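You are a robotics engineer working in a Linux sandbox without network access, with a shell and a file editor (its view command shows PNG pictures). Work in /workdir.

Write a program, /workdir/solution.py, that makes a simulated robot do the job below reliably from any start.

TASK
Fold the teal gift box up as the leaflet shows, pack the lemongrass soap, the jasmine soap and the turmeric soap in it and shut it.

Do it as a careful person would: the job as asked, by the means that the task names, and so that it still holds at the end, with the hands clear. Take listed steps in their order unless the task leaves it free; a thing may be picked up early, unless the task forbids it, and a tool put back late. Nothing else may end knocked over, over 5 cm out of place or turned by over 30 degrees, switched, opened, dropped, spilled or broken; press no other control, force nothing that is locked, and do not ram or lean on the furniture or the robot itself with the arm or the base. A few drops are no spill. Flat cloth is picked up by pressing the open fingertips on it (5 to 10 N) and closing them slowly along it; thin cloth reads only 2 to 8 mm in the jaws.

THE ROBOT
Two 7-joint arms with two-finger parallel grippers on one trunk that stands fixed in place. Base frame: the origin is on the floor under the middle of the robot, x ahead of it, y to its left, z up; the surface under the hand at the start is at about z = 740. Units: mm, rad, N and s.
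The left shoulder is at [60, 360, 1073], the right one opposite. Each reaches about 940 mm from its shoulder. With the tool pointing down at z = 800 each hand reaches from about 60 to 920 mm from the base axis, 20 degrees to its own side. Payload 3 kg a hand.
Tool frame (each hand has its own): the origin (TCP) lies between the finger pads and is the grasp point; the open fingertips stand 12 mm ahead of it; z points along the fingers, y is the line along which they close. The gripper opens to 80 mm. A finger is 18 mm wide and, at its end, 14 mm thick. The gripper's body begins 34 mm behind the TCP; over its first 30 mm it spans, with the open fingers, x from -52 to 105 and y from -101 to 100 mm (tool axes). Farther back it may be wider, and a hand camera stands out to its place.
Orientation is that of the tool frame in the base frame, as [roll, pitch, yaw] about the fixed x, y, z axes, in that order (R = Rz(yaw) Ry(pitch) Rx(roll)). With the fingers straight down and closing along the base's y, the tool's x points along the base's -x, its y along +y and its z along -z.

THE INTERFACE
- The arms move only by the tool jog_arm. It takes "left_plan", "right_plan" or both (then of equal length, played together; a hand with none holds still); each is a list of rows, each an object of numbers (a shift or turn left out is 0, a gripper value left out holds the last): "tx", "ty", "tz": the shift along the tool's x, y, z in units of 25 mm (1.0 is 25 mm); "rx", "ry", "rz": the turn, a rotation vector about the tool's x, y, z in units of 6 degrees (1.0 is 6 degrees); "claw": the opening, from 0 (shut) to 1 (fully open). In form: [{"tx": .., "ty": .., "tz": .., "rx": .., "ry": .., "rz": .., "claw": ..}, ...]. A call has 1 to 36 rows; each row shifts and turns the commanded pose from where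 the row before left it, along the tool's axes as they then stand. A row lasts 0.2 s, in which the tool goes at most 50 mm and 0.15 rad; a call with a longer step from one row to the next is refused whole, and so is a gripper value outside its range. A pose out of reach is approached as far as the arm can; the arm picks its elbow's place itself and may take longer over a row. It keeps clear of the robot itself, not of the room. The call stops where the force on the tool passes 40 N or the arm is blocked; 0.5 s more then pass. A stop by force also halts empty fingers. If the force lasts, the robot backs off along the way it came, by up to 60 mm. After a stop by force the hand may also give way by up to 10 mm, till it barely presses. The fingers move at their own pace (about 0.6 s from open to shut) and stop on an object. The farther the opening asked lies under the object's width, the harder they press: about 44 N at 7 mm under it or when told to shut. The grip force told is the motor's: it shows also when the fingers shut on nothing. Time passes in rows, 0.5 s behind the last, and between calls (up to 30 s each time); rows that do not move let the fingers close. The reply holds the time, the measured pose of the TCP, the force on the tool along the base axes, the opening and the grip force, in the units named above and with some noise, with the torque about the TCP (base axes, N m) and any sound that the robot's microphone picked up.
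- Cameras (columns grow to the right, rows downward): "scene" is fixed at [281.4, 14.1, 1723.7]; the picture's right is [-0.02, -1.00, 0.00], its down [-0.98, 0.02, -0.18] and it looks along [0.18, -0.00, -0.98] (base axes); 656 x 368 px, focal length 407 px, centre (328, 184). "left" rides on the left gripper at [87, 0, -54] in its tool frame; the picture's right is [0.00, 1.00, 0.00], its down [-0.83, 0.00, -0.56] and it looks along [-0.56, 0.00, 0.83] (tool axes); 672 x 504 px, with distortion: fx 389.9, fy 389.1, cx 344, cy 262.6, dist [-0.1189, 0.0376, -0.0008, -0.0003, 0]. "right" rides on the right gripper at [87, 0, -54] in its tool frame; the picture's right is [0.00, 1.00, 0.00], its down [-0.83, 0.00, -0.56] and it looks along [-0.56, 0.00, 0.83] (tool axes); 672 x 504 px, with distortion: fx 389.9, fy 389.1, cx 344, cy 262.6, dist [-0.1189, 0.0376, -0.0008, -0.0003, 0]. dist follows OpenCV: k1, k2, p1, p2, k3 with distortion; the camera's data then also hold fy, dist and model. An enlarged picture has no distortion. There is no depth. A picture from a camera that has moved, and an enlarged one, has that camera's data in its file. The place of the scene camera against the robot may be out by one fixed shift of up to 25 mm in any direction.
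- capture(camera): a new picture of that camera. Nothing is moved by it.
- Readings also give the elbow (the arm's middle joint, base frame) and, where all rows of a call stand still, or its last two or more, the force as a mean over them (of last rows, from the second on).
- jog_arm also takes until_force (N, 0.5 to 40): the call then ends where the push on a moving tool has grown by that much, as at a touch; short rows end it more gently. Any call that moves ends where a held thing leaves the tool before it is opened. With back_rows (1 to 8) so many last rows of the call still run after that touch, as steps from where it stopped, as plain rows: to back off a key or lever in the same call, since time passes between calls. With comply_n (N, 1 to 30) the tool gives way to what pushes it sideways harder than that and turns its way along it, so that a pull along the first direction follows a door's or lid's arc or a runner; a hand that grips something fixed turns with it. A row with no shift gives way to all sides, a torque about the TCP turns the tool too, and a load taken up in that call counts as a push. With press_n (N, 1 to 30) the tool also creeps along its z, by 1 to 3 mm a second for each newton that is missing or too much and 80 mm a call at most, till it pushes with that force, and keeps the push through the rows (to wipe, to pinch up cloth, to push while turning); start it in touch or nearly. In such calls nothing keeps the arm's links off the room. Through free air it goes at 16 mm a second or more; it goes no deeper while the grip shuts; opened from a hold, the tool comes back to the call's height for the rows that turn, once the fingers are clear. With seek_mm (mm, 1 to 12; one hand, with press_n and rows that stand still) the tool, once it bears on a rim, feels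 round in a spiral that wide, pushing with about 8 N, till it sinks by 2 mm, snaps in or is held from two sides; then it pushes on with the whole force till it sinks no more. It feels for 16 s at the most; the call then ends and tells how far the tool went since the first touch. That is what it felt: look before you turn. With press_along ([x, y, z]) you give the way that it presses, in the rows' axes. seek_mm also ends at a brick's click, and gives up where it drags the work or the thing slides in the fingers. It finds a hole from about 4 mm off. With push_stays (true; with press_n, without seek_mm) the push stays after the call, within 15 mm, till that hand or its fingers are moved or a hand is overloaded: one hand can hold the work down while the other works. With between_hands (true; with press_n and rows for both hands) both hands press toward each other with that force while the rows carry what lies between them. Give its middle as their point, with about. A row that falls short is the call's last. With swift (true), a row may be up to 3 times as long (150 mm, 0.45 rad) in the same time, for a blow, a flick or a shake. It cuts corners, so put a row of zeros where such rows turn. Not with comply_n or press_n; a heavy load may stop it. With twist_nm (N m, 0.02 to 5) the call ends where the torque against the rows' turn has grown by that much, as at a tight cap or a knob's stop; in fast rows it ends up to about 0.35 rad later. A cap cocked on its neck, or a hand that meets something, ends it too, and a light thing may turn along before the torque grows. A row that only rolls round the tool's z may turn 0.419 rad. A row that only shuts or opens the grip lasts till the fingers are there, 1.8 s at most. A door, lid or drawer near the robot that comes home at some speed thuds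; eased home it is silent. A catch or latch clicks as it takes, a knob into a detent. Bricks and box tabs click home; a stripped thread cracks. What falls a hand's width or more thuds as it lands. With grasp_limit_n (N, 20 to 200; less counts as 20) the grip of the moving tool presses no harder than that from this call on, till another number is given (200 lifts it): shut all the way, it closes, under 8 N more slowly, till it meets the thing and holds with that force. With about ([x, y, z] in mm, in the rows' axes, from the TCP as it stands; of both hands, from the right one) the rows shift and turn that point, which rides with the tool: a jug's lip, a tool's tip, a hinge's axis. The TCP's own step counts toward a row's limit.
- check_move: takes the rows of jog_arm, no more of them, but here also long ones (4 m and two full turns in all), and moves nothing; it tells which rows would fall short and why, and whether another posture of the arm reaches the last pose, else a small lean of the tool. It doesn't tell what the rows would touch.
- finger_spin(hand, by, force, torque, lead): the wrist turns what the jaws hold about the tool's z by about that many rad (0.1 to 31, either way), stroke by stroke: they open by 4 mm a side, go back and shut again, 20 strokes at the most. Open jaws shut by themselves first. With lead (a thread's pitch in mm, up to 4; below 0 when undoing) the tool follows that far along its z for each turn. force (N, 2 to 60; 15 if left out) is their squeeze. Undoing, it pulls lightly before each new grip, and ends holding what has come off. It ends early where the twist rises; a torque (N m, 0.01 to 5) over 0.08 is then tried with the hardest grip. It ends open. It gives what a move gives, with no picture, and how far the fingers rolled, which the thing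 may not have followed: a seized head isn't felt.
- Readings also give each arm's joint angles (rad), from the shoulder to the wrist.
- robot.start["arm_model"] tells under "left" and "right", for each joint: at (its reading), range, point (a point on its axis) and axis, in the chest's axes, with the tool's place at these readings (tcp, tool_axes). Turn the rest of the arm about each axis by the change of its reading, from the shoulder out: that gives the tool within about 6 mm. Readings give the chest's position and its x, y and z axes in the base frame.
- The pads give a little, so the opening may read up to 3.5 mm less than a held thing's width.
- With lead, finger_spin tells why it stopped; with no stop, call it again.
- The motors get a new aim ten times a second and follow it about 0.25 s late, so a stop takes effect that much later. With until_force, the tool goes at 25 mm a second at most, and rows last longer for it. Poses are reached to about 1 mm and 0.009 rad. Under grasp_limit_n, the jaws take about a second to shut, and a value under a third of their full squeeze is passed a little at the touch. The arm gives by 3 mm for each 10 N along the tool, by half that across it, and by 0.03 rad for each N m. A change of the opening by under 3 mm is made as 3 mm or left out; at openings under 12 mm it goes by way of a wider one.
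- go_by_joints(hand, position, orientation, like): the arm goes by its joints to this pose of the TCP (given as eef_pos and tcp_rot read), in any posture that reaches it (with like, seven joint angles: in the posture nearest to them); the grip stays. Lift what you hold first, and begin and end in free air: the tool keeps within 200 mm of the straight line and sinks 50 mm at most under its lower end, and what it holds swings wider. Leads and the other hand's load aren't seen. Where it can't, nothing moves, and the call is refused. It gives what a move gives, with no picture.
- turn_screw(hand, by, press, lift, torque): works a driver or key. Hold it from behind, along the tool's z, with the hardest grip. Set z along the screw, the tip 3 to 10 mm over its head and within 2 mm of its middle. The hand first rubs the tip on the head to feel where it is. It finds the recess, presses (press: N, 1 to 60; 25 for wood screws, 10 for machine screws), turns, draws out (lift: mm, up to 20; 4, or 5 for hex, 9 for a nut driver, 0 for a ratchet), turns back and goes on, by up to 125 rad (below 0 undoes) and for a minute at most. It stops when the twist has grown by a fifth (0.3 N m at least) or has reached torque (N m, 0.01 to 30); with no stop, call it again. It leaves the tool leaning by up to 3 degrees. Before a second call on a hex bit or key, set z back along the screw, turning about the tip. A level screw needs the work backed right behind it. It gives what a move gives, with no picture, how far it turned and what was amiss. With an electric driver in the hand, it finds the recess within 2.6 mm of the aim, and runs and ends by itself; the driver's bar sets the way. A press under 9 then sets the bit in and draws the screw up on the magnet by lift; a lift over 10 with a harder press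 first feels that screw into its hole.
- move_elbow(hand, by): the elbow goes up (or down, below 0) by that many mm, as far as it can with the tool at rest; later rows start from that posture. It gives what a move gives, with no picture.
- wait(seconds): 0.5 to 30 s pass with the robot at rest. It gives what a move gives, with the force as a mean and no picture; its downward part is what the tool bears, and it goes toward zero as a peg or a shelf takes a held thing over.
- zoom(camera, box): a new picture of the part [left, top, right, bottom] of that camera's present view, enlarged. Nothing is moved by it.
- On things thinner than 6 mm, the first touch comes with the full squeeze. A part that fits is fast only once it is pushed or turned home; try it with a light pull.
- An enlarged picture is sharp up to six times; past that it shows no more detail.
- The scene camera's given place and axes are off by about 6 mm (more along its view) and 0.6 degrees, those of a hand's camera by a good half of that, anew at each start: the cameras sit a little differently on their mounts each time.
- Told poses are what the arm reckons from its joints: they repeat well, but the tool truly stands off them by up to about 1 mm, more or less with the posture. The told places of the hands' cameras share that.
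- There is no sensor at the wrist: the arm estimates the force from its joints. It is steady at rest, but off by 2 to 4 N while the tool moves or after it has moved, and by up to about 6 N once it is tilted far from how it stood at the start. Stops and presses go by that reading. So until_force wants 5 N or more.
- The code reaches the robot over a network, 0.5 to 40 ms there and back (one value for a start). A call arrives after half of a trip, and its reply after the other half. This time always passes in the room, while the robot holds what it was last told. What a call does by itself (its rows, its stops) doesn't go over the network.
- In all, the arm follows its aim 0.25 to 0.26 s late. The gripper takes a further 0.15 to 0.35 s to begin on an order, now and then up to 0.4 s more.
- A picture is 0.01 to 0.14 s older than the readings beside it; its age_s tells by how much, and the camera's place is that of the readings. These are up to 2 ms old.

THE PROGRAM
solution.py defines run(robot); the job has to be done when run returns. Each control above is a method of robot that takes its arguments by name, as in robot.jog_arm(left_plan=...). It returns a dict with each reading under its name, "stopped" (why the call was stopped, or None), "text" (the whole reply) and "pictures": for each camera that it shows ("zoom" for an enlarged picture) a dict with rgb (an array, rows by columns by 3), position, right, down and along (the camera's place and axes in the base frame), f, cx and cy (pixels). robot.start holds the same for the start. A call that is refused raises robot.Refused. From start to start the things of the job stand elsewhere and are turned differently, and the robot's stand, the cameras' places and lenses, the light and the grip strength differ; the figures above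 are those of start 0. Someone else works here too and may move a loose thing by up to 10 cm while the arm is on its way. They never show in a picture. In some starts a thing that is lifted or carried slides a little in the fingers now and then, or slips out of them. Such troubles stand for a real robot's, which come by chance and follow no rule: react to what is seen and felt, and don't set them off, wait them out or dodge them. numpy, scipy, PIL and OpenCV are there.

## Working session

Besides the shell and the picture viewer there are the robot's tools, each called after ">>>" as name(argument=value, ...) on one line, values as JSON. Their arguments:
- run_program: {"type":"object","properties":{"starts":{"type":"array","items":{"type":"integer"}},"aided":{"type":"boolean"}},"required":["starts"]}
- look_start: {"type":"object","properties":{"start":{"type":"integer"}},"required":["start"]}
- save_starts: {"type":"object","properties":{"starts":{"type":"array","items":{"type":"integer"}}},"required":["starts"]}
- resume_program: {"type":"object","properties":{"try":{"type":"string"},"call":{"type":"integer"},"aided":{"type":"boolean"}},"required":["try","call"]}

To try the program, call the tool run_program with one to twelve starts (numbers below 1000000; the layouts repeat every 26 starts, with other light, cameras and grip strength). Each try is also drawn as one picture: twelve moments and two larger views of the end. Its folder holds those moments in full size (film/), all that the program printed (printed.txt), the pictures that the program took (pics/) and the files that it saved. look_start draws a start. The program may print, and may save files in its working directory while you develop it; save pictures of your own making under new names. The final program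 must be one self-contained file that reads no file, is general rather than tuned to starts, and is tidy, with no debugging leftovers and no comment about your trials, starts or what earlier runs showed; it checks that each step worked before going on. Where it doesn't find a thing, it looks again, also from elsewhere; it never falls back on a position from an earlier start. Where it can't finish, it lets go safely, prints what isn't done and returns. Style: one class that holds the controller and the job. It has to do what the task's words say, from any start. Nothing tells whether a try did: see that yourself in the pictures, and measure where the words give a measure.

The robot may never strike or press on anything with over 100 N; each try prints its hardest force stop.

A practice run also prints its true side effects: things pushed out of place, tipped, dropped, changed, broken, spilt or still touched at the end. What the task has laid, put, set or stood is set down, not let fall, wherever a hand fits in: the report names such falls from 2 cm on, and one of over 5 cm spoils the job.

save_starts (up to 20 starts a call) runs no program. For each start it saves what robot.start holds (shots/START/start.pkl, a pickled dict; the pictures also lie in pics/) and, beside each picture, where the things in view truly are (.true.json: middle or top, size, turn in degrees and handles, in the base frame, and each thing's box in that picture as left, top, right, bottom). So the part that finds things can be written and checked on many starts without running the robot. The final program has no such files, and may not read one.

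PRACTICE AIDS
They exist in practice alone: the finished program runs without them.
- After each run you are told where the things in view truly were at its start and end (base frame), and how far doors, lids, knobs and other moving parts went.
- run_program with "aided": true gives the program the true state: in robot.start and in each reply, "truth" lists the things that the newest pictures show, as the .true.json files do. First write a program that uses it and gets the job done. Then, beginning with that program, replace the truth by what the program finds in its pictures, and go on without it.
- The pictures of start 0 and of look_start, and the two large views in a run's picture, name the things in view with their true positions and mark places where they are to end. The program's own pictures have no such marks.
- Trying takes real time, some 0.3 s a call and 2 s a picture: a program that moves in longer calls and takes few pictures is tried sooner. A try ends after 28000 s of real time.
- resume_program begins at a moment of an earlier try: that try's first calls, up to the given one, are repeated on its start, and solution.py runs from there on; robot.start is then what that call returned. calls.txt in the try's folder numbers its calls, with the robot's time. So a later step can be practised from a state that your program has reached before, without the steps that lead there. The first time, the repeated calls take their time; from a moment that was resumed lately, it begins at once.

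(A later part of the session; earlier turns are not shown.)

```bash
cd /workdir && wc -l src/job.py && sed -n 1,420p src/job.py
```

```text
1164 src/job.py
"""Fold the teal gift box, pack the three soaps into it and shut it.

Lengths are in mm and angles in degrees.  The box's frame has its origin under the middle
of the box's floor, u towards the lid, v to the left and z up from the table.  A hand's pose
is (x, y, z, azimuth, lean x, lean y): the middle of its fingertips, the direction in which
its camera stands out, and how far its wrist leans from the vertical.
"""
import re

import cv2
import numpy as np
from scipy.optimize import least_squares, minimize
from scipy.spatial.transform import Rotation

TABLE = 740.0
BOARD = 3.0             # thickness of the card
TIP = 12.4              # from the TCP to the fingertips
FINGER = 13.5           # thickness of a fingertip
SPRING = 3.1            # N for each mm that the arm is told to sink into something firm
SIDE = {"left": 1, "right": -1}
OTHER = {"left": "right", "right": "left"}
BASE = (0.0, 0.0, 0.0)  # the base frame as a place (x, y, yaw)
STILL = {}

# The flat blank.  Each panel has a parent and a convex outline whose first edge is its crease.
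PANELS = {
    "floor": (None, [(-61.5, -96.5), (61.5, -96.5), (61.5, 96.5), (-61.5, 96.5)]),
    "front wall": ("floor", [(-61.5, -98), (-61.5, 98), (-100.5, 98), (-100.5, -98)]),
    "wall top": ("front wall", [(-100.5, -93.5), (-100.5, 93.5), (-107.5, 93.5), (-107.5, -93.5)]),
    "inner wall": ("wall top", [(-107.5, -93.5), (-107.5, 93.5), (-144, 90.5), (-144, -90.5)]),
    "back wall": ("floor", [(61.5, -96.5), (61.5, 96.5), (100.5, 96.5), (100.5, -96.5)]),
    "lid": ("back wall", [(100.5, -92), (100.5, 92), (213.5, 92), (213.5, -92)]),
    "flap": ("lid", [(213.5, -86), (213.5, 86), (243, 75.5), (243, -75.5)]),
}
PAIRED_PANELS = {
    "{} side": ("floor", [(-58.5, 96.5), (58.5, 96.5), (58.5, 135.5), (-58.5, 135.5)]),
    "{} front ear": ("{} side", [(-58.2, 100), (-58.2, 133.5), (-87.7, 133.5), (-107.7, 124), (-107.7, 100)]),
    "{} back ear": ("{} side", [(58.2, 100), (58.2, 133.5), (85.2, 133.5), (105.2, 124), (105.2, 100)]),
    "{} wing": ("lid", [(108, 92), (208, 92), (195, 122.5), (142, 122.5), (130, 116.5), (120.5, 110),
                        (113, 103), (109, 97)]),
    "{} tab": ("inner wall", [(-144, 36), (-144, 69), (-147, 67.5), (-147, 37.5)]),
}
PANELS.update({name.format(hand): (parent.format(hand), [(u, sign * v) for u, v in outline])
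               for hand, sign in SIDE.items() for name, (parent, outline) in PAIRED_PANELS.items()})
MIDDLE = 48.0           # u of the flat blank's middle

# Kinds of pixel and their colours as (ln red/green, ln blue/green).
WOOD, TEAL, WHITE, GREEN, ORANGE, DARK, HIDDEN = range(7)
COLOURS = np.array([(0.36, -0.54), (-0.95, 0.0), (0.03, -0.07), (-0.8, -0.95), (0.62, -1.15)], np.float32)

# Each soap's colour and the v of its place in the box, in the order of packing.
SOAPS = {"lemongrass": (GREEN, 54.0), "jasmine": (WHITE, 0.0), "turmeric": (ORANGE, -54.0)}
SOAP_U = 3.0
SOAP_LENGTH, SOAP_WIDTH, SOAP_HEIGHT = 68.0, 44.0, 24.0

# Card springs back, so a crease is bent beyond its angle.  For each kind of panel: the angle
# that it should keep, how much less will do, and how far it is bent at first and at most.
CREASES = {"side": (86, 4, 156, 170), "ear": (86, 7, 146, 162), "wing": (95, 7, 165, 174),
           "flap": (54, 12, 112, 140), "wall": (47, 12, 92, 92)}
KEPT = 0.66             # the share of any further bending that a crease keeps

# The hand's outermost points: along its azimuth, across it, and over the fingertips.
HAND = np.array([(x, sign * y, z) for x, y, z in ((107, 15, 60), (19, 101, 46), (-19, 101, 46), (-53, 17, 55), (0, 54, 0))
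                 for sign in (1, -1)])


def ray(angle):
    """The unit vector in a plane at this angle."""
    return np.array([np.cos(np.radians(angle)), np.sin(np.radians(angle))])


def wrap(angle, period=360):
    return (angle + period / 2) % period - period / 2


def turned(vector):
    """The rotation matrix of a rotation vector in degrees."""
    return Rotation.from_rotvec(np.radians(vector)).as_matrix()


def unit(vectors):
    return vectors / np.linalg.norm(vectors, axis=-1, keepdims=True)


def placed(place, points):
    """Points (u, v) of the frame at place (x, y, yaw), in the base frame."""
    return np.asarray(points, float) @ turned((0, 0, place[2]))[:2, :2].T + place[:2]


def within(place, points):
    """Points (x, y) of the base frame, in the frame at place."""
    return (np.asarray(points, float) - place[:2]) @ turned((0, 0, place[2]))[:2, :2]


def attitude(pose):
    """The tool's axes at a pose."""
    return turned((-pose[5], pose[4], 0)) @ turned((0, 0, pose[3])) @ np.diag([1.0, -1.0, -1.0])


def on_lid(wall, lid, along, out=BOARD / 2):
    """The (u, z) of a point on the lid's outside, at these angles of the back wall and the lid."""
    return (61.5, BOARD / 2) + 39 * ray(wall) + along * ray(wall + lid) + out * ray(wall + lid - 90)


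class GiftBoxJob:
    def __init__(self, robot):
        self.robot = robot
        self.troubles = (RuntimeError, robot.Refused)
        self.reading = robot.start
        self.arm_model = robot.start["arm_model"]
        self.aim = {hand: self.pose(hand) for hand in SIDE}
        self.mount = {hand: np.zeros(6) for hand in SIDE}     # each hand camera's shift and turn
        self.calibrated = False
        self.front_edge = None                                # x of the table's near edge
        self.far_edge = None                                  # (y, x) along the far end of the free table
        self.place = np.zeros(3)                              # the box's (x, y, yaw)
        self.angle = dict.fromkeys(PANELS, 0.0)
        self.creased = []                                     # the panels whose angles are followed
        self.bend = {kind: crease[2] for kind, crease in CREASES.items()}
        self.clicks = 0
        self.locked = False
        self.soaps = {}                                       # each soap's (x, y, yaw)
        self.packed = []
        self.load = None                                      # the hand that holds a soap, and where it took it
        self.build_model()

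    # ------------------------------------------------------------------ moving

    def pose(self, hand):
        """The hand's measured pose."""
        axes = Rotation.from_euler("xyz", self.reading[hand + "_tcp_rot"]).as_matrix()
        tip = np.array(self.reading[hand + "_eef_pos"]) + TIP * axes[:, 2] - (0, 0, TABLE)
        tilt = np.degrees(np.arccos(np.clip(-axes[2, 2], -1, 1)))
        lean = -tilt * axes[:2, 2] / max(np.hypot(*axes[:2, 2]), 1e-9)
        across = turned((lean[1], -lean[0], 0)) @ axes[:, 0]
        middle = 135 * SIDE[hand]
        return np.array([*tip, middle + wrap(np.degrees(np.arctan2(across[1], across[0])) - middle), *lean])

    def to(self, u, v, z, azimuth, lean=(0, 0), pace=35, claw=None, frame=None):
        """A step to a pose in the box's frame or in another, at so many mm a row."""
        frame = self.place if frame is None else frame
        pose = np.array([*placed(frame, (u, v)), z, azimuth + frame[2], *placed((0, 0, frame[2]), lean)])
        return {"pose": pose, "pace": pace, "claw": claw}

    @staticmethod
    def shifted(step, by, **changes):
        """The step, shifted along the base's axes."""
        return {**step, "pose": step["pose"] + np.r_[by, 0, 0, 0], **changes}

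    def spread(self, hand, steps):
        """Steps as one pose and opening for each row."""
        rows, last = [], self.aim[hand]
        for step in steps:
            pose = step.get("pose", last)
            change = pose - last
            turn = abs(change[3]) + np.hypot(*change[4:])
            count = int(np.ceil(max(1, np.linalg.norm(change[:3]) / step.get("pace", 35), turn / 8) - 1e-6))
            rows += [{"pose": last + change * (i + 1) / count, "claw": step.get("claw")} for i in range(count)]
            last = pose
        return rows

    def plan(self, hand, rows):
        """Rows of poses as jog_arm takes them; the hand's aim follows."""
        plan = []
        for row in rows:
            before, after = attitude(self.aim[hand]), attitude(row["pose"])
            shift = row["pose"][:3] - self.aim[hand][:3] - TIP * (after[:, 2] - before[:, 2])
            turn = np.degrees(Rotation.from_matrix(before.T @ after).as_rotvec())
            values = zip(("tx", "ty", "tz", "rx", "ry", "rz"), [*(before.T @ shift / 25), *(turn / 6)])
            plan.append({key: float(value) for key, value in values if abs(value) > 1e-7})
            if row["claw"] is not None:
                plan[-1]["claw"] = row["claw"] / 80
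            self.aim[hand] = row["pose"]
        return plan

    def move(self, steps, may_stop=False, **options):
        """Play the steps of one hand or of both together.

        A stop is an error unless may_stop is set; then its reason is returned.
        """
        while any(steps.values()):
            rows = {hand: self.spread(hand, path) for hand, path in steps.items()}
            count = min(36, max(map(len, rows.values())))
            plans = {hand + "_plan": (self.plan(hand, path[:count]) + [{}] * count)[:count]
                     for hand, path in rows.items()}
            self.reading = self.robot.jog_arm(**plans, **options)
            self.clicks += "".join(re.findall(r"heard:.*", self.reading["text"])).count("click")
            stop = self.reading["stopped"] or ("out of reach" in self.reading["text"] and "a pose is out of reach")
            if stop:
                self.aim.update({hand: self.pose(hand) for hand in rows})
                if may_stop:
                    return stop
                if "held thing" not in stop:
                    raise RuntimeError(stop)
                count = int(re.search(r"row (\d+)", stop).group(1)) - 1
            steps = {hand: path[count:] for hand, path in rows.items()}
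        return None

    def go(self, hand, *steps, **options):
        return self.move({hand: steps}, **options)

    def pause(self, seconds):
        self.reading = self.robot.wait(seconds=seconds)

    def ascent(self, hand, height, pace=25):
        """Steps that take the hand straight up, gently at first."""
        here = {"pose": self.aim[hand]}
        climb = height - here["pose"][2]
        return [self.shifted(here, (0, 0, min(climb, 12)), pace=4), self.shifted(here, (0, 0, climb), pace=pace)] * int(climb > 1)

    def rise(self, hand, height, pace=25):
        self.go(hand, *self.ascent(hand, height, pace))

    def approach(self, hand, step, height=110):
        """Bring the hand over a step's pose at a safe height, then down to it."""
        climb = max(height - step["pose"][2], 0)
        self.go(hand, *self.ascent(hand, step["pose"][2] + climb), self.shifted(step, (0, 0, climb), pace=35))
        if np.linalg.norm((self.aim[hand] - self.pose(hand))[:3]) > 3:
            self.pause(0.5)
            self.aim[hand] = self.pose(hand)
        if climb:
            self.go(hand, self.shifted(step, (0, 0, min(climb, 40)), pace=25), {**step, "pace": 10})

    def land(self, hand, step, force):
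        """Set the fingertips slowly on a surface, which they touch at the step's pose, and press."""
        for _ in range(3):
            path = [self.shifted(step, (0, 0, z), pace=pace)
                    for z, pace in ((7, 10), (3, 2), (-1.2, 0.6), (-max(force / SPRING, 1.2), 1.5))]
            stop = self.go(hand, *path, STILL, STILL, may_stop=True)
            if self.pose(hand)[2] > step["pose"][2] + 8:
                break
            if not stop:
                return self.pose(hand)[2]
        raise RuntimeError(f"the {hand} hand finds no footing")

    def arm_shape(self, hand, joints):
        """The TCP, the tool's axes and the elbow's outward swing at these joint angles."""
        model = self.arm_model[hand]
        axes, origin, points = np.eye(3), np.array(self.reading["chest position"], float), []
        for point, axis, at, joint in zip(np.array(model["point"]), np.array(model["axis"]), model["at"], joints):
            points.append(axes @ point + origin)
            turn = turned(unit(axis) * np.degrees(joint - at))
            origin, axes = origin + axes @ (point - turn @ point), axes @ turn
        reach, elbow = unit(points[4] - points[0]), points[3] - points[0]
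        up = unit((0, 0, 1) - reach * reach[2])
        swing = np.degrees(np.arctan2(SIDE[hand] * elbow @ np.cross(up, reach), elbow @ up))
        return axes @ model["tcp"] + origin, axes @ np.array(model["tool_axes"]).T, swing

    def swing_elbow(self, hand, swing):
        """Turn the elbow outwards, so that the two forearms keep clear of each other."""
        joints = self.reading[hand + "_joint angles"]
        if abs(self.arm_shape(hand, joints)[2] - swing) < 12:
            return
        axes = attitude(self.aim[hand])
        tcp = self.aim[hand][:3] + (0, 0, TABLE) - TIP * axes[:, 2]

        def miss(trial):
            position, tool, now = self.arm_shape(hand, trial)
            return np.r_[position - tcp, 200 * Rotation.from_matrix(tool @ axes.T).as_rotvec(), 0.3 * (now - swing)]

        low, high = np.array(self.arm_model[hand]["range"]).T + [[0.1], [-0.1]]
        seed = np.clip([-0.4, 0.9, 1.0, 2.3, -1.3, 0.7, joints[6]], low + 0.01, high - 0.01)
        like = least_squares(miss, seed, bounds=(low, high)).x
        try:
            self.reading = self.robot.go_by_joints(hand=hand, position=tcp.tolist(), like=like.tolist(),
                                                   orientation=Rotation.from_matrix(axes).as_euler("xyz").tolist())
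        except self.robot.Refused:
            return
        if self.reading["stopped"]:
            self.aim[hand] = self.pose(hand)
            raise RuntimeError(self.reading["stopped"])

    def stand_by(self, out=130):
        """Take both hands to where they wait, high beside the box, with their cameras on it."""
        frame = (*self.place[:2], 0)
        for hand in sorted(SIDE, key=lambda hand: -self.aim[hand][2]):
            self.approach(hand, self.to(30, SIDE[hand] * out, 180, SIDE[hand] * 90, claw=80, frame=frame))
            self.swing_elbow(hand, 50)

    def stand_back(self, x, ys):
        """Take the hands high up to these ys, where their cameras overlook the table."""
        self.move({hand: self.ascent(hand, 250, 35) for hand in ys})
        self.move({hand: [self.to(x, y, 400, SIDE[hand] * 90, (0, -SIDE[hand] * 15), claw=80, frame=BASE)]
                   for hand, y in ys.items()})

    def let_go(self):
        """Put back a soap that is still held, open the fingers and lift both hands clear."""
        for hand in SIDE:
            self.aim[hand] = self.pose(hand)
        if self.load and self.holds(self.load[0]):
            hand, origin = self.load
            self.rise(hand, 61)
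            self.go(hand, self.shifted(origin, (0, 0, 61 - origin["pose"][2]), pace=20), may_stop=True)
            self.lower(hand, origin)
        self.load = None
        for hand in SIDE:
            opening = {"claw": min(80, self.reading[hand + "_grip_width"] + 8)}
            for _ in range(3):
                if not self.go(hand, opening, *self.ascent(hand, 180, pace=10), may_stop=True):
                    break

    # ------------------------------------------------------------------ pictures

    def look(self, hand):
        """A picture from a hand's camera, with the kind of each pixel and its amount of teal."""
        view = dict(self.robot.capture(camera=hand)["pictures"][hand], hand=hand)
        self.sort_pixels(view, self.pose(hand), self.reading[hand + "_grip_width"])
        return view

    def sort_pixels(self, view, pose, opening):
        image = cv2.GaussianBlur(view["rgb"].astype(np.float32), (0, 0), 0.8)
        colour = np.log((image[..., ::2] + 3) / (image[..., 1:2] + 3))
        kind = ((colour[..., None, :] - COLOURS) ** 2).sum(-1).argmin(-1).astype(np.uint8)
        # The lamp's gloss pales a colour but leaves the difference of red and blue.
        light, warmth = image.sum(-1), image[..., 0] - image[..., 2]
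        warmth /= np.median(np.r_[warmth[kind == WOOD], 75])
        kind[(kind == WHITE) & (warmth > 0.55)] = WOOD
        kind[(kind == WOOD) & (warmth > 1.5)] = ORANGE
        kind[(light < 45) | ((kind == WHITE) & (light < 0.75 * np.median(light)))] = DARK
        for sign in SIDE.values():
            corners = np.array([(x, sign * (opening / 2 + y), z) for x in (-9.5, 9.5)
                                for y, z in ((-1, 0), (14, 0), (-1, -20), (27, -28), (6, -48), (29, -48))])
            hull = cv2.convexHull(self.project(view, pose[:3] + corners @ attitude(pose).T).astype(np.int32))
            cv2.fillConvexPoly(kind, hull, HIDDEN)
        view.update(kind=kind, teal=image @ np.float32([-0.55, 0.5, 0.5]))

    def camera(self, view, mount=None):
        """The camera's place over the table and its axes, corrected for how it sits on the hand."""
        mount = self.mount[view["hand"]] if mount is None else mount
        axes = np.column_stack([view["right"], view["down"], view["along"]])
        return view["position"] - np.array([0, 0, TABLE]) + axes @ mount[:3], axes @ turned(mount[3:])

    def project(self, view, points):
        """The pixels at which points (x, y, z over the table) appear."""
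        eye, axes = self.camera(view)
        seen = (points - eye) @ axes
        x, y = np.clip(np.moveaxis(seen[..., :2] / np.maximum(seen[..., 2:], 1), -1, 0), -3, 3)
        k1, k2, p1, p2, k3 = view.get("dist", (0,) * 5)
        r2 = x * x + y * y
        bulge = 1 + r2 * (k1 + r2 * (k2 + r2 * k3))
        x, y = x * bulge + 2 * p1 * x * y + p2 * (r2 + 2 * x * x), y * bulge + 2 * p2 * x * y + p1 * (r2 + 2 * y * y)
        pixels = np.stack([view["f"] * x + view["cx"], view.get("fy", view["f"]) * y + view["cy"]], -1)
        return (pixels - 0.5).astype(np.float32)

    def kinds_at(self, view, points):
        return cv2.remap(view["kind"], self.project(view, points), None, cv2.INTER_NEAREST, borderValue=HIDDEN)

    def chart(self, views, height):
        """The kinds of pixel on a level plane, each from the nearest view that shows it, and the plane's grid."""
        grid = np.stack(np.meshgrid(np.arange(120, 1040, 4.0), np.arange(-620, 621, 4.0), height, indexing="ij"), -1)[:, :, 0]
        kinds = np.array([self.kinds_at(view, grid) for view in views])
        away = np.array([np.linalg.norm(grid - self.camera(view)[0], axis=-1) for view in views])
        return np.take_along_axis(kinds, (away + 1e4 * (kinds == HIDDEN)).argmin(0)[None], 0)[0], grid

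    def overlap(self, views, worths, shapes):
        """The worth of all pixels that some convex shapes cover, and their number."""
        total = area = 0.0
        for view, worth in zip(views, worths):
            canvas = np.zeros(worth.shape, np.uint8)
            for corners in shapes:
                hull = cv2.convexHull(np.round(16 * self.project(view, corners)).astype(np.int32))
                cv2.fillConvexPoly(canvas, hull, 1, shift=4)
            covered = cv2.countNonZero(canvas)
            total += cv2.mean(worth, canvas)[0] * covered
            area += covered
        return total, area

    def match(self, views, worth, shapes_at, seeds, stride):
        """The place near one of the seeds at which a shape's outline best covers its colours, and how well."""
        worths = [cv2.GaussianBlur(np.float32(worth)[view["kind"]], (0, 0), 1.5) for view in views]

        def cost(place):
            return -self.overlap(views, worths, shapes_at(place))[0]

        fits = [minimize(cost, seed, method="Nelder-Mead", options={
            "initial_simplex": seed + np.vstack([np.zeros(3), stride * np.eye(3)]), "xatol": 0.3, "fatol": 20})
            for seed in sorted(np.array(seeds, float), key=cost)[:4]]
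        best = min(fits, key=lambda fit: fit.fun).x
        total, area = self.overlap(views, worths, shapes_at(best))
        return np.array([*best[:2], wrap(best[2])]), total / max(area, 1)

    # ------------------------------------------------------------------ the box's model

    def build_model(self):
        """Each panel's crease, corners and faces, and points along all edges."""
        self.hinge, self.corners, self.faces = {}, {}, {}
        owners, points, tangents, inwards = [], [], [], []
        for index, (name, (_, outline)) in enumerate(PANELS.items()):
            flat = np.array([(u, v, 0.0) for u, v in outline])
            spans = np.roll(flat, -1, 0) - flat
            normals = unit(np.cross(spans, (0, 0, 1)))
            normals *= np.sign(normals[0] @ (flat[0] - flat.mean(0)))
            creases = [np.array(other[:2]) for key, (parent, other) in PANELS.items() if name in (key, parent)]
            folded = [any(np.abs((ends - start[:2]) @ normal[:2]).max() < 0.6
                          and np.linalg.norm(ends[1] - ends[0]) > 0.6 * np.linalg.norm(span) for ends in creases)
                      for start, span, normal in zip(flat, spans, normals)]
            self.hinge[name] = flat[0] + (0, 0, BOARD / 2), np.cross((0, 0, 1), normals[0])
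            self.corners[name] = np.vstack([flat, flat + (0, 0, BOARD)])
            self.faces[name] = (np.vstack([normals, (0, 0, -1), (0, 0, 1)]),
                                np.r_[(normals * flat).sum(1), 0, BOARD], np.r_[folded, True, True])
            for start, span, normal in zip(flat, spans, normals):
                count = max(1, int(np.linalg.norm(span) / 5))
                for share in (np.arange(count) + 0.5) / count:
                    for z in (0, BOARD):
                        owners.append(index)
                        points.append(start + share * span + (0, 0, z))
                        tangents.append(unit(span))
                        inwards.append(-normal)
        self.edge_points = tuple(map(np.array, (owners, points, tangents, inwards)))

    def panel_poses(self, place, angle):
        """The axes and origin of each panel, as two arrays."""
        poses = {None: (turned((0, 0, place[2])), np.array([*place[:2], 0]))}
        for name, (parent, _) in PANELS.items():
            (axes, origin), (point, axis) = poses[parent], self.hinge[name]
            turn = turned(axis * angle[name])
            poses[name] = axes @ turn, origin + axes @ (point - turn @ point)
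        return tuple(np.array([poses[name][part] for name in PANELS]) for part in (0, 1))

    def box_shapes(self, place):
```

```bash
cd /workdir && sed -n 420,800p src/job.py
```

```text
    def box_shapes(self, place):
        return [corners @ axes.T + origin
                for corners, axes, origin in zip(self.corners.values(), *self.panel_poses(place, self.angle))]

    def cast(self, poses, eye, targets):
        """For rays from the eye to targets: how much of the way they meet the box, and whether it is teal there."""
        nearest, teal = np.full(len(targets), np.inf), np.zeros(len(targets), bool)
        for (normals, levels, printed), axes, origin in zip(self.faces.values(), *poses):
            slope = (targets - eye) @ axes @ normals.T + 1e-9
            way = (levels - normals @ ((eye - origin) @ axes)) / slope
            entries = np.where(slope < 0, way, 0)
            entry = entries.max(1)
            hit = entry < np.minimum(np.where(slope > 0, way, np.inf).min(1), nearest)
            nearest[hit], teal[hit] = entry[hit], printed[entries.argmax(1)[hit]]
        return nearest, teal

    def find_edges(self, view, place, angle, reach, only="floor"):
        """Where the picture shows the edges at which the model's teal ends.

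        Gives the edge points that should be in view, how far off each was found (nan if not within reach),
        the plane through the camera in which it lies, and whether it runs along u.
        """
        poses = self.panel_poses(place, angle)
        owners, points, tangents, inwards = self.edge_points
        family = [only]
        for name, (parent, _) in PANELS.items():
            family += [name] * (parent in family)
        chosen = np.flatnonzero(np.isin(list(PANELS), family)[owners])
        points, tangents, inwards = (np.einsum("nij,nj->ni", poses[0][owners[chosen]], vectors[chosen])
                                     for vectors in (points, tangents, inwards))
        points += poses[1][owners[chosen]]
        eye, axes = self.camera(view)
        depth = np.linalg.norm(points - eye, axis=1)
        pixel = depth / view["f"]
        out = unit(np.cross(points - eye, tangents))
        out *= np.where((out * inwards).sum(1) > 0, -1, 1)[:, None]
        keep = self.kinds_at(view, (points - 2.5 * pixel[:, None] * out)[None])[0] != HIDDEN
        for offset in (-1, 1, -2.5, 2.5):
            way, teal = self.cast(poses, eye, (points + offset * pixel[:, None] * out)[keep])
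            keep[keep] = ~teal if offset > 0 else teal & (np.abs(way - 1) * depth[keep] < 8)
        if not keep.any():
            return chosen[keep], np.zeros(0), np.zeros((0, 3)), np.zeros(0, bool)
        chosen, points, tangents, out, pixel = (part[keep] for part in (chosen, points, tangents, out, pixel))

        offsets = np.maximum(reach, 3 * pixel)[:, None] * np.linspace(-1, 1, 61)

        def across(pixels):
            return points[:, None] + (offsets + pixels * pixel[:, None])[..., None] * out[:, None]

        inner, before, after, outer = (cv2.remap(view["teal"], self.project(view, across(pixels)), None, cv2.INTER_LINEAR)
                                       for pixels in (-2, -0.7, 0.7, 2))
        inside, outside = self.kinds_at(view, across(-2)), self.kinds_at(view, across(2))
        fall = before - after
        peak = (fall >= np.roll(fall, 1, 1)) & (fall > np.roll(fall, -1, 1))
        peak &= (inside == TEAL) & (outside != HIDDEN) & (outer < 0.55 * inner) & (fall > 0.25 * (inner - outer))
        peak[:, [0, -1]] = False
        best = np.where(peak, np.abs(offsets), np.inf).argmin(1)
        miss = np.where(peak.any(1), offsets[np.arange(len(best)), best], np.nan)
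        planes = unit(np.cross(points + np.nan_to_num(miss)[:, None] * out - eye, tangents)) @ axes
        telling = peak.any(1) | (np.isin(inside[:, 30], (TEAL, WOOD)) & np.isin(outside[:, 30], (TEAL, WOOD)))
        lengthwise = np.abs(tangents[:, :2] @ ray(place[2])) > 0.7
        return tuple(part[telling] for part in (chosen, miss, planes, lengthwise))

    def fit_box(self, views, reaches=(7, 4, 2.5)):
        """Fit the box's place and creases to pictures, at first the cameras' mounts too; tells whether they agree."""
        free = list(self.creased)
        values = start = np.r_[self.place, [self.angle[name] for name in free]]
        slack = np.r_[[30.0] * 3, [3.0] * len(free)]
        calibrate, before = not self.calibrated, self.mount
        if calibrate:
            values, start = np.r_[start, self.mount["left"], self.mount["right"]], np.r_[start, np.zeros(12)]
            slack = np.r_[slack, ([3.5] * 3 + [0.35] * 3) * 2]
            reaches = (14, 9, *reaches)

        def unpack(values):
            mounts = dict(zip(SIDE, values[-12:].reshape(2, 6))) if calibrate else self.mount
            return values[:3], {**self.angle, **dict(zip(free, values[3:]))}, mounts

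        def errors(values, found):
            place, angle, mounts = unpack(values)
            axes, origins = self.panel_poses(place, angle)
            parts = [(values - start) / slack]
            for view, (chosen, planes) in zip(views, found):
                owners = self.edge_points[0][chosen]
                points = np.einsum("nij,nj->ni", axes[owners], self.edge_points[1][chosen]) + origins[owners]
                eye, camera = self.camera(view, mounts[view["hand"]])
                parts.append((((points - eye) @ camera) * planes).sum(1))
            return np.concatenate(parts)

        for reach in reaches:
            edges = [self.find_edges(view, *unpack(values)[:2], reach) for view in views]
            found = [(chosen[np.isfinite(miss)], planes[np.isfinite(miss)]) for chosen, miss, planes, _ in edges]
            values = least_squares(errors, values, args=(found,), loss="cauchy", f_scale=reach / 3, max_nfev=12).x
            self.mount = unpack(values)[2]
        place, angle, _ = unpack(values)
        edges = [self.find_edges(view, place, angle, 3) for view in views]
        miss, lengthwise = (np.concatenate([edge[part] for edge in edges]) for part in (1, 3))
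        close = np.abs(np.nan_to_num(miss, nan=9)) < 2
        self.agreement = [(close[group].sum(), group.sum()) for group in (lengthwise, ~lengthwise)]
        if any(close[group].sum() < max(10, 0.55 * group.sum()) for group in (lengthwise, ~lengthwise)):
            self.mount = before
            return False
        self.place, self.angle = np.array([*place[:2], wrap(place[2])]), angle
        return True

    def read_crease(self, views, name):
        """The angle at which a panel's edges best agree with the pictures."""
        def agreement(angle):
            misses = [self.find_edges(view, self.place, {**self.angle, name: angle}, 4, name)[1] for view in views]
            return (np.exp(-(np.nan_to_num(np.concatenate(misses), nan=9) / 2) ** 2) - 0.35).sum()

        self.angle[name] = float(max(np.arange(0, 126, 3), key=agreement))
        if name not in self.creased:
            self.creased.append(name)

    # ------------------------------------------------------------------ finding things

    def overview(self, x=550, outs=(380, 200)):
        views = []
        for out in outs:
            self.stand_back(x, {hand: sign * out for hand, sign in SIDE.items()})
            views += [self.look(hand) for hand in SIDE]
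        return views

    def find_table(self, views):
        """The table's near edge, and how far it is free before the leaflet or the wall."""
        kinds, grid = self.chart(views, 0)
        xs, ys = grid[:, 0, 0], grid[0, :, 1]
        middle = kinds[:, np.abs(ys) < 400]
        rows = np.isin(middle, (WOOD, TEAL)).sum(1) > 0.6 * np.maximum((middle != HIDDEN).sum(1), 20)
        self.front_edge = xs[np.convolve(rows, np.ones(10), "valid").argmax()]
        wood = cv2.morphologyEx(np.uint8(kinds == WOOD), cv2.MORPH_OPEN, np.ones((2, 2)))
        wood_beyond = cv2.dilate(wood, np.ones((30, 1)), anchor=(0, 0))
        blocked = (kinds == WHITE) & (wood_beyond == 0) & (xs > self.front_edge + 300)[:, None]
        blocked[-1] = True
        self.far_edge = ys, cv2.medianBlur(np.float32(xs[blocked.argmax(0)])[None], 5)[0]

    def room(self, y, spread):
        """The x up to which the table is free between y - spread and y + spread."""
        ys, xs = self.far_edge
        return xs[np.abs(ys - np.clip(y, ys[0], ys[-1])) <= spread].min()

    def find_box(self, views):
        """Look for the box anywhere on the table."""
        kinds, grid = self.chart(views, BOARD)
        teal = np.uint8((kinds == TEAL) & (grid[..., 0] < self.far_edge[1]))
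        count, labels, stats, _ = cv2.connectedComponentsWithStats(cv2.morphologyEx(teal, cv2.MORPH_CLOSE, np.ones((3, 3))))
        if count < 2:
            return False
        middle = grid[labels == 1 + stats[1:, cv2.CC_STAT_AREA].argmax()].mean(0)[:2]
        corners = np.vstack(self.box_shapes(BASE))[:, :2]
        offset = (corners.min(0) + corners.max(0)) / 2
        seeds = [(*(middle - placed((0, 0, yaw), offset)), yaw) for yaw in range(0, 360, 15)]
        worth = np.zeros(7)
        worth[[TEAL, WOOD]] = 1, -1
        place, share = self.match(views, worth, self.box_shapes, seeds, 12)
        if share < 0.4:
            return False
        self.place = place
        return self.fit_box(views, reaches=(12, 7, 4))

    def measure(self, views, creases=()):
        """Find the box where it was or else anywhere, and read these creases; tells whether it was found."""
        place, angle = self.place, dict(self.angle)
        for find in (self.fit_box, self.find_box):
            found = find(views)
            for name in creases:
                self.read_crease(views, name)
            if self.fit_box(views) if creases else found:
                return True
            self.place, self.angle = place, dict(angle)
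        return False

    def confirm(self):
        """Make sure, just before touching it, that the box is still where it was."""
        if not self.fit_box([self.look(hand) for hand in SIDE]):
            raise RuntimeError("the box has moved")

    def survey(self, creases=()):
        """Find the box and the loose soaps from high up, and from other places if one does not show."""
        for x in (550, 430, 660):
            views = self.overview(x)
            if not self.creased:
                self.find_table(views)
            if not self.measure(views, creases):
                missing = "the box"
                continue
            missing = " and ".join(f"the {name} soap" for name in self.loose() if not self.find_soap(views, name))
            if not missing:
                return
        raise RuntimeError(f"{missing} cannot be found")

    def calibrate(self):
        """Learn how the cameras sit on the hands from several views of the flat blank."""
        for x in (550, 430, 660):
            views = self.overview(x)
            self.find_table(views)
            if not self.find_box(views):
                continue
            views, frame = [], (*placed(self.place, (MIDDLE, 0)), 0)
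            for hand, sign in SIDE.items():
                self.stand_back(500, {OTHER[hand]: -sign * max(380, 330 - sign * frame[1])})
                for azimuth, lean, distance in ((90, -20, 330), (10, -12, 280), (90, 5, 230), (170, 0, 280)):
                    step = self.to(0, 0, 0, sign * azimuth, lean * ray(sign * azimuth), claw=80, frame=frame)
                    eye = np.array([87, 0, -54 - TIP]) + distance * np.array([-0.56, 0, 0.83])
                    self.go(hand, self.shifted(step, -attitude(step["pose"]) @ eye))
                    views.append(self.look(hand))
            if self.fit_box(views):
                self.calibrated = True
                return
        raise RuntimeError("the flat box cannot be found")

    @staticmethod
    def soap_shape(place, floor):
        corners = np.array([(u, v) for u in (-0.5, 0.5) for v in (-0.5, 0.5)]) * (SOAP_LENGTH - 1, SOAP_WIDTH - 1)
        return [np.array([(*corner, z) for corner in placed(place, corners) for z in (floor, floor + SOAP_HEIGHT)])]

    def find_soap(self, views, name, near=None):
        """Look for a soap, anywhere or near a point; tells whether it was found."""
        colour = SOAPS[name][0]
        kinds, grid = self.chart(views, 18)
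        own = np.float32(kinds == colour)
        score = cv2.blur(own, (13, 13))
        if colour == WHITE:
            score -= cv2.blur(np.float32(np.isin(kinds, (GREEN, ORANGE))), (11, 11)) + 1.5 * cv2.blur(own, (37, 37))
        ys, xs = self.far_edge
        score[(grid[..., 0] < self.front_edge) | (grid[..., 0] > xs - 15)] = 0
        if near is not None:
            score[np.linalg.norm(grid[..., :2] - near, axis=-1) > 130] = 0
        if score.max() < 0.2:
            return False
        middle = grid.reshape(-1, 3)[score.argmax(), :2]
        worth = np.array([-1, -1, 0.7, -1, -1, 0, 0])
        worth[colour] = 1
        floor = BOARD if self.in_tray(middle) else 0
        seeds = [(*middle, yaw) for yaw in range(0, 180, 20)]
        place, share = self.match(views, worth, lambda place: self.soap_shape(place, floor), seeds, 6)
        if share < 0.35:
            return False
        self.soaps[name] = place
        return True

    def in_tray(self, point):
        return bool(self.creased) and bool((np.abs(within(self.place, point)) < (58, 95)).all())

    def loose(self):
        return [name for name in SOAPS if name not in self.packed]

    def cluttered(self, views):
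        """Whether a soap lies where the hands work."""
        kinds, grid = self.chart(views, 18)
        soap = cv2.blur(np.float32(np.isin(kinds, (WHITE, GREEN, ORANGE))), (9, 9)) > 0.75
        u, v = np.abs(within(self.place, grid[soap, :2])).T
        x = grid[soap, 0]
        return bool(((v < 170) & ((u > 70) | (v > 105)) & (x > self.front_edge + 30) & (x < self.room(0, 200) - 20)).any())

    # ------------------------------------------------------------------ moving soaps

    def holds(self, hand):
        return self.reading[hand + "_grip_width"] > 15 and self.reading[hand + "_grasp_force"] > 5

    def choose_grip(self, hand, place, spans):
        """The azimuth at which to take a soap across one of these spans, clear of the leaflet."""
        def merit(grip):
            points = placed((*place[:2], grip[0]), HAND[:, :2])
            clearance = min(self.room(y, 12) + 0.4 * z - x for (x, y), z in zip(points, HAND[:, 2]))
            return min(clearance, 25) - 5 * spans.index(grip[1]) - 0.02 * abs(grip[0] - SIDE[hand] * 90)

        grips = [(place[2] + turn, span) for span in spans for turn in range(90 * (span == SOAP_LENGTH) - 360, 361, 180)]
        return max((grip for grip in grips if abs(grip[0] - SIDE[hand] * 90) < 105), key=merit)

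    def grasp(self, name, spans, height):
        """Take a soap across one of these spans, with the fingertips so high over its base; gives the hand."""
        for _ in range(4):
            before = self.soaps[name]
            hand = "left" if before[1] > 0 else "right"
            azimuth, span = self.choose_grip(hand, before, spans)
            self.approach(hand, self.to(*before[:2], 100, azimuth, claw=80, frame=BASE), height=130)
            if not self.find_soap([self.look(hand)], name, before[:2]):
                raise RuntimeError(f"the {name} soap is gone")
            place = self.soaps[name]
            turn = wrap(place[2] - before[2], 180)
            if np.linalg.norm((place - before)[:2]) < 12 and abs(turn) < 12:
                break
        else:
            raise RuntimeError(f"the {name} soap does not lie still")
        floor, opening = (BOARD, 75) if self.in_tray(place[:2]) else (0, 80)
        step = self.to(*place[:2], floor + height, azimuth + turn, pace=5, claw=opening, frame=BASE)
        self.go(hand, self.shifted(step, (0, 0, 38 - height), pace=15))
        self.go(hand, step, until_force=10)
        self.go(hand, {"claw": 0}, STILL, STILL, grasp_limit_n=30)
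        if abs(self.reading[hand + "_grip_width"] - span) > 6:
            raise RuntimeError(f"the {name} soap is not in the fingers")
        self.load = hand, {**step, "claw": None}
        return hand

    def carry(self, hand, *steps):
        if self.go(hand, *steps, may_stop=True) or not self.holds(hand):
            raise RuntimeError("a soap has slipped or met something")

    def lower(self, hand, step):
        """Lower a soap to a step's pose, or till it bears on something; gives the height that is left."""
        self.go(hand, self.shifted(step, (0, 0, 5), pace=5), self.shifted(step, (0, 0, -0.7), pace=1), STILL,
                until_force=10, may_stop=True)
        return self.pose(hand)[2] - step["pose"][2]

    def put(self, hand, step, opening):
        """Set the soap that the hand holds down at a step's pose."""
        if self.lower(hand, step) > 8:
            raise RuntimeError("a soap does not go down to its place")
        self.go(hand, {"claw": opening}, STILL, grasp_limit_n=200)
        self.load = None
        self.rise(hand, 50, pace=6)
        self.rise(hand, 130)

    def park(self, name):
        """Move a soap to the nearest spot where it is in nobody's way."""
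        hand = self.grasp(name, (SOAP_WIDTH, SOAP_LENGTH), 6)
        (x, y, z, azimuth), sign = self.aim[hand][:4], SIDE[hand]
        others = [self.soaps[other][:2] for other in self.loose() if other != name]
        last = self.room(0, 620) - 165
        spots = sorted(((u, sign * v) for u in np.arange(last, max(self.front_edge + 70, 290), -20) for v in range(280, 561, 20)),
                       key=lambda spot: np.hypot(spot[0] - x, spot[1] - y))
        spot = next((spot for spot in spots if all(np.linalg.norm(other - spot) > 120 for other in others)
                     and not self.in_the_way(spot, margin=20)), None)
        if spot is None:
            raise RuntimeError(f"there is no room for the {name} soap")

        def at(x, y, lift, pace=25):
            return self.to(x, y, z + lift, azimuth, pace=pace, frame=BASE)

        self.carry(hand, at(x, y, 32, 10), at(min(x, spot[0]), y, 32), at(*spot, 32))
        self.put(hand, at(*spot, 6 - z), 80)
        self.soaps[name][:2] = spot

    # ------------------------------------------------------------------ moving the box

    def station(self):
        """The x at which the box is worked on: all on the table, with room for the hands before the leaflet."""
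        if self.locked:
            return max(self.front_edge + 80, min(480, self.room(0, 110) - 353))
        return min(self.room(0, 110) - 275, max(480, self.front_edge + 182))

    def next_place(self, place, stride, swing):
        """Where to slide the box next on its way to the station, or None if it is there.

        A box that is far off is first drawn back from the leaflet, then centred, then turned.
        """
        if abs(place[0] - self.station()) < 9 and abs(place[1]) < 20 and abs(place[2]) < 4:
            return None
        here = np.array([*placed(place, (MIDDLE, 0)), place[2]])
        goal = np.array([self.station() + MIDDLE, 0, 0])
        if abs(here[1]) > 60 or abs(here[2]) > 10:
            goal[0] = min(goal[0], self.room(0, 240) - 240)
            if here[0] > goal[0] + 20:
                goal[1:] = here[1:]
            elif abs(here[1]) > 40:
                goal[2] = here[2]
        way = goal - here
        goal = here + way / max(1, np.hypot(*way[:2]) / stride, abs(way[2]) / swing)
        return np.array([*placed(goal, (-MIDDLE, 0)), goal[2]])

    def in_the_way(self, point, margin=0):
        """Whether a soap here would be near the leaflet, under the working hands or on the box's way."""
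        if abs(point[1]) < 220 + margin or point[0] > self.room(point[1], 110) - 140 - margin:
            return True
        outline = cv2.convexHull(np.float32(np.vstack(self.box_shapes(BASE))[:, :2]))
        place = self.next_place(self.place, 15, 5)
        while place is not None:
            if cv2.pointPolygonTest(outline, within(place, point).tolist(), True) > -55 - margin:
                return True
            place = self.next_place(place, 15, 5)
        return False

    def slide_box(self, goal):
        """Slide the box to a place under the fingertips of both hands, which go a little farther as they creep."""
        u, apart = (0, 62) if self.creased else (MIDDLE, 85)

        def at(hand, share, z):
            start, end = placed(self.place, (u, 0)), placed(goal, (u, 0))
            frame = (*(start + share * (end - start)), (share - 0.55) * (goal[2] - self.place[2]))
```

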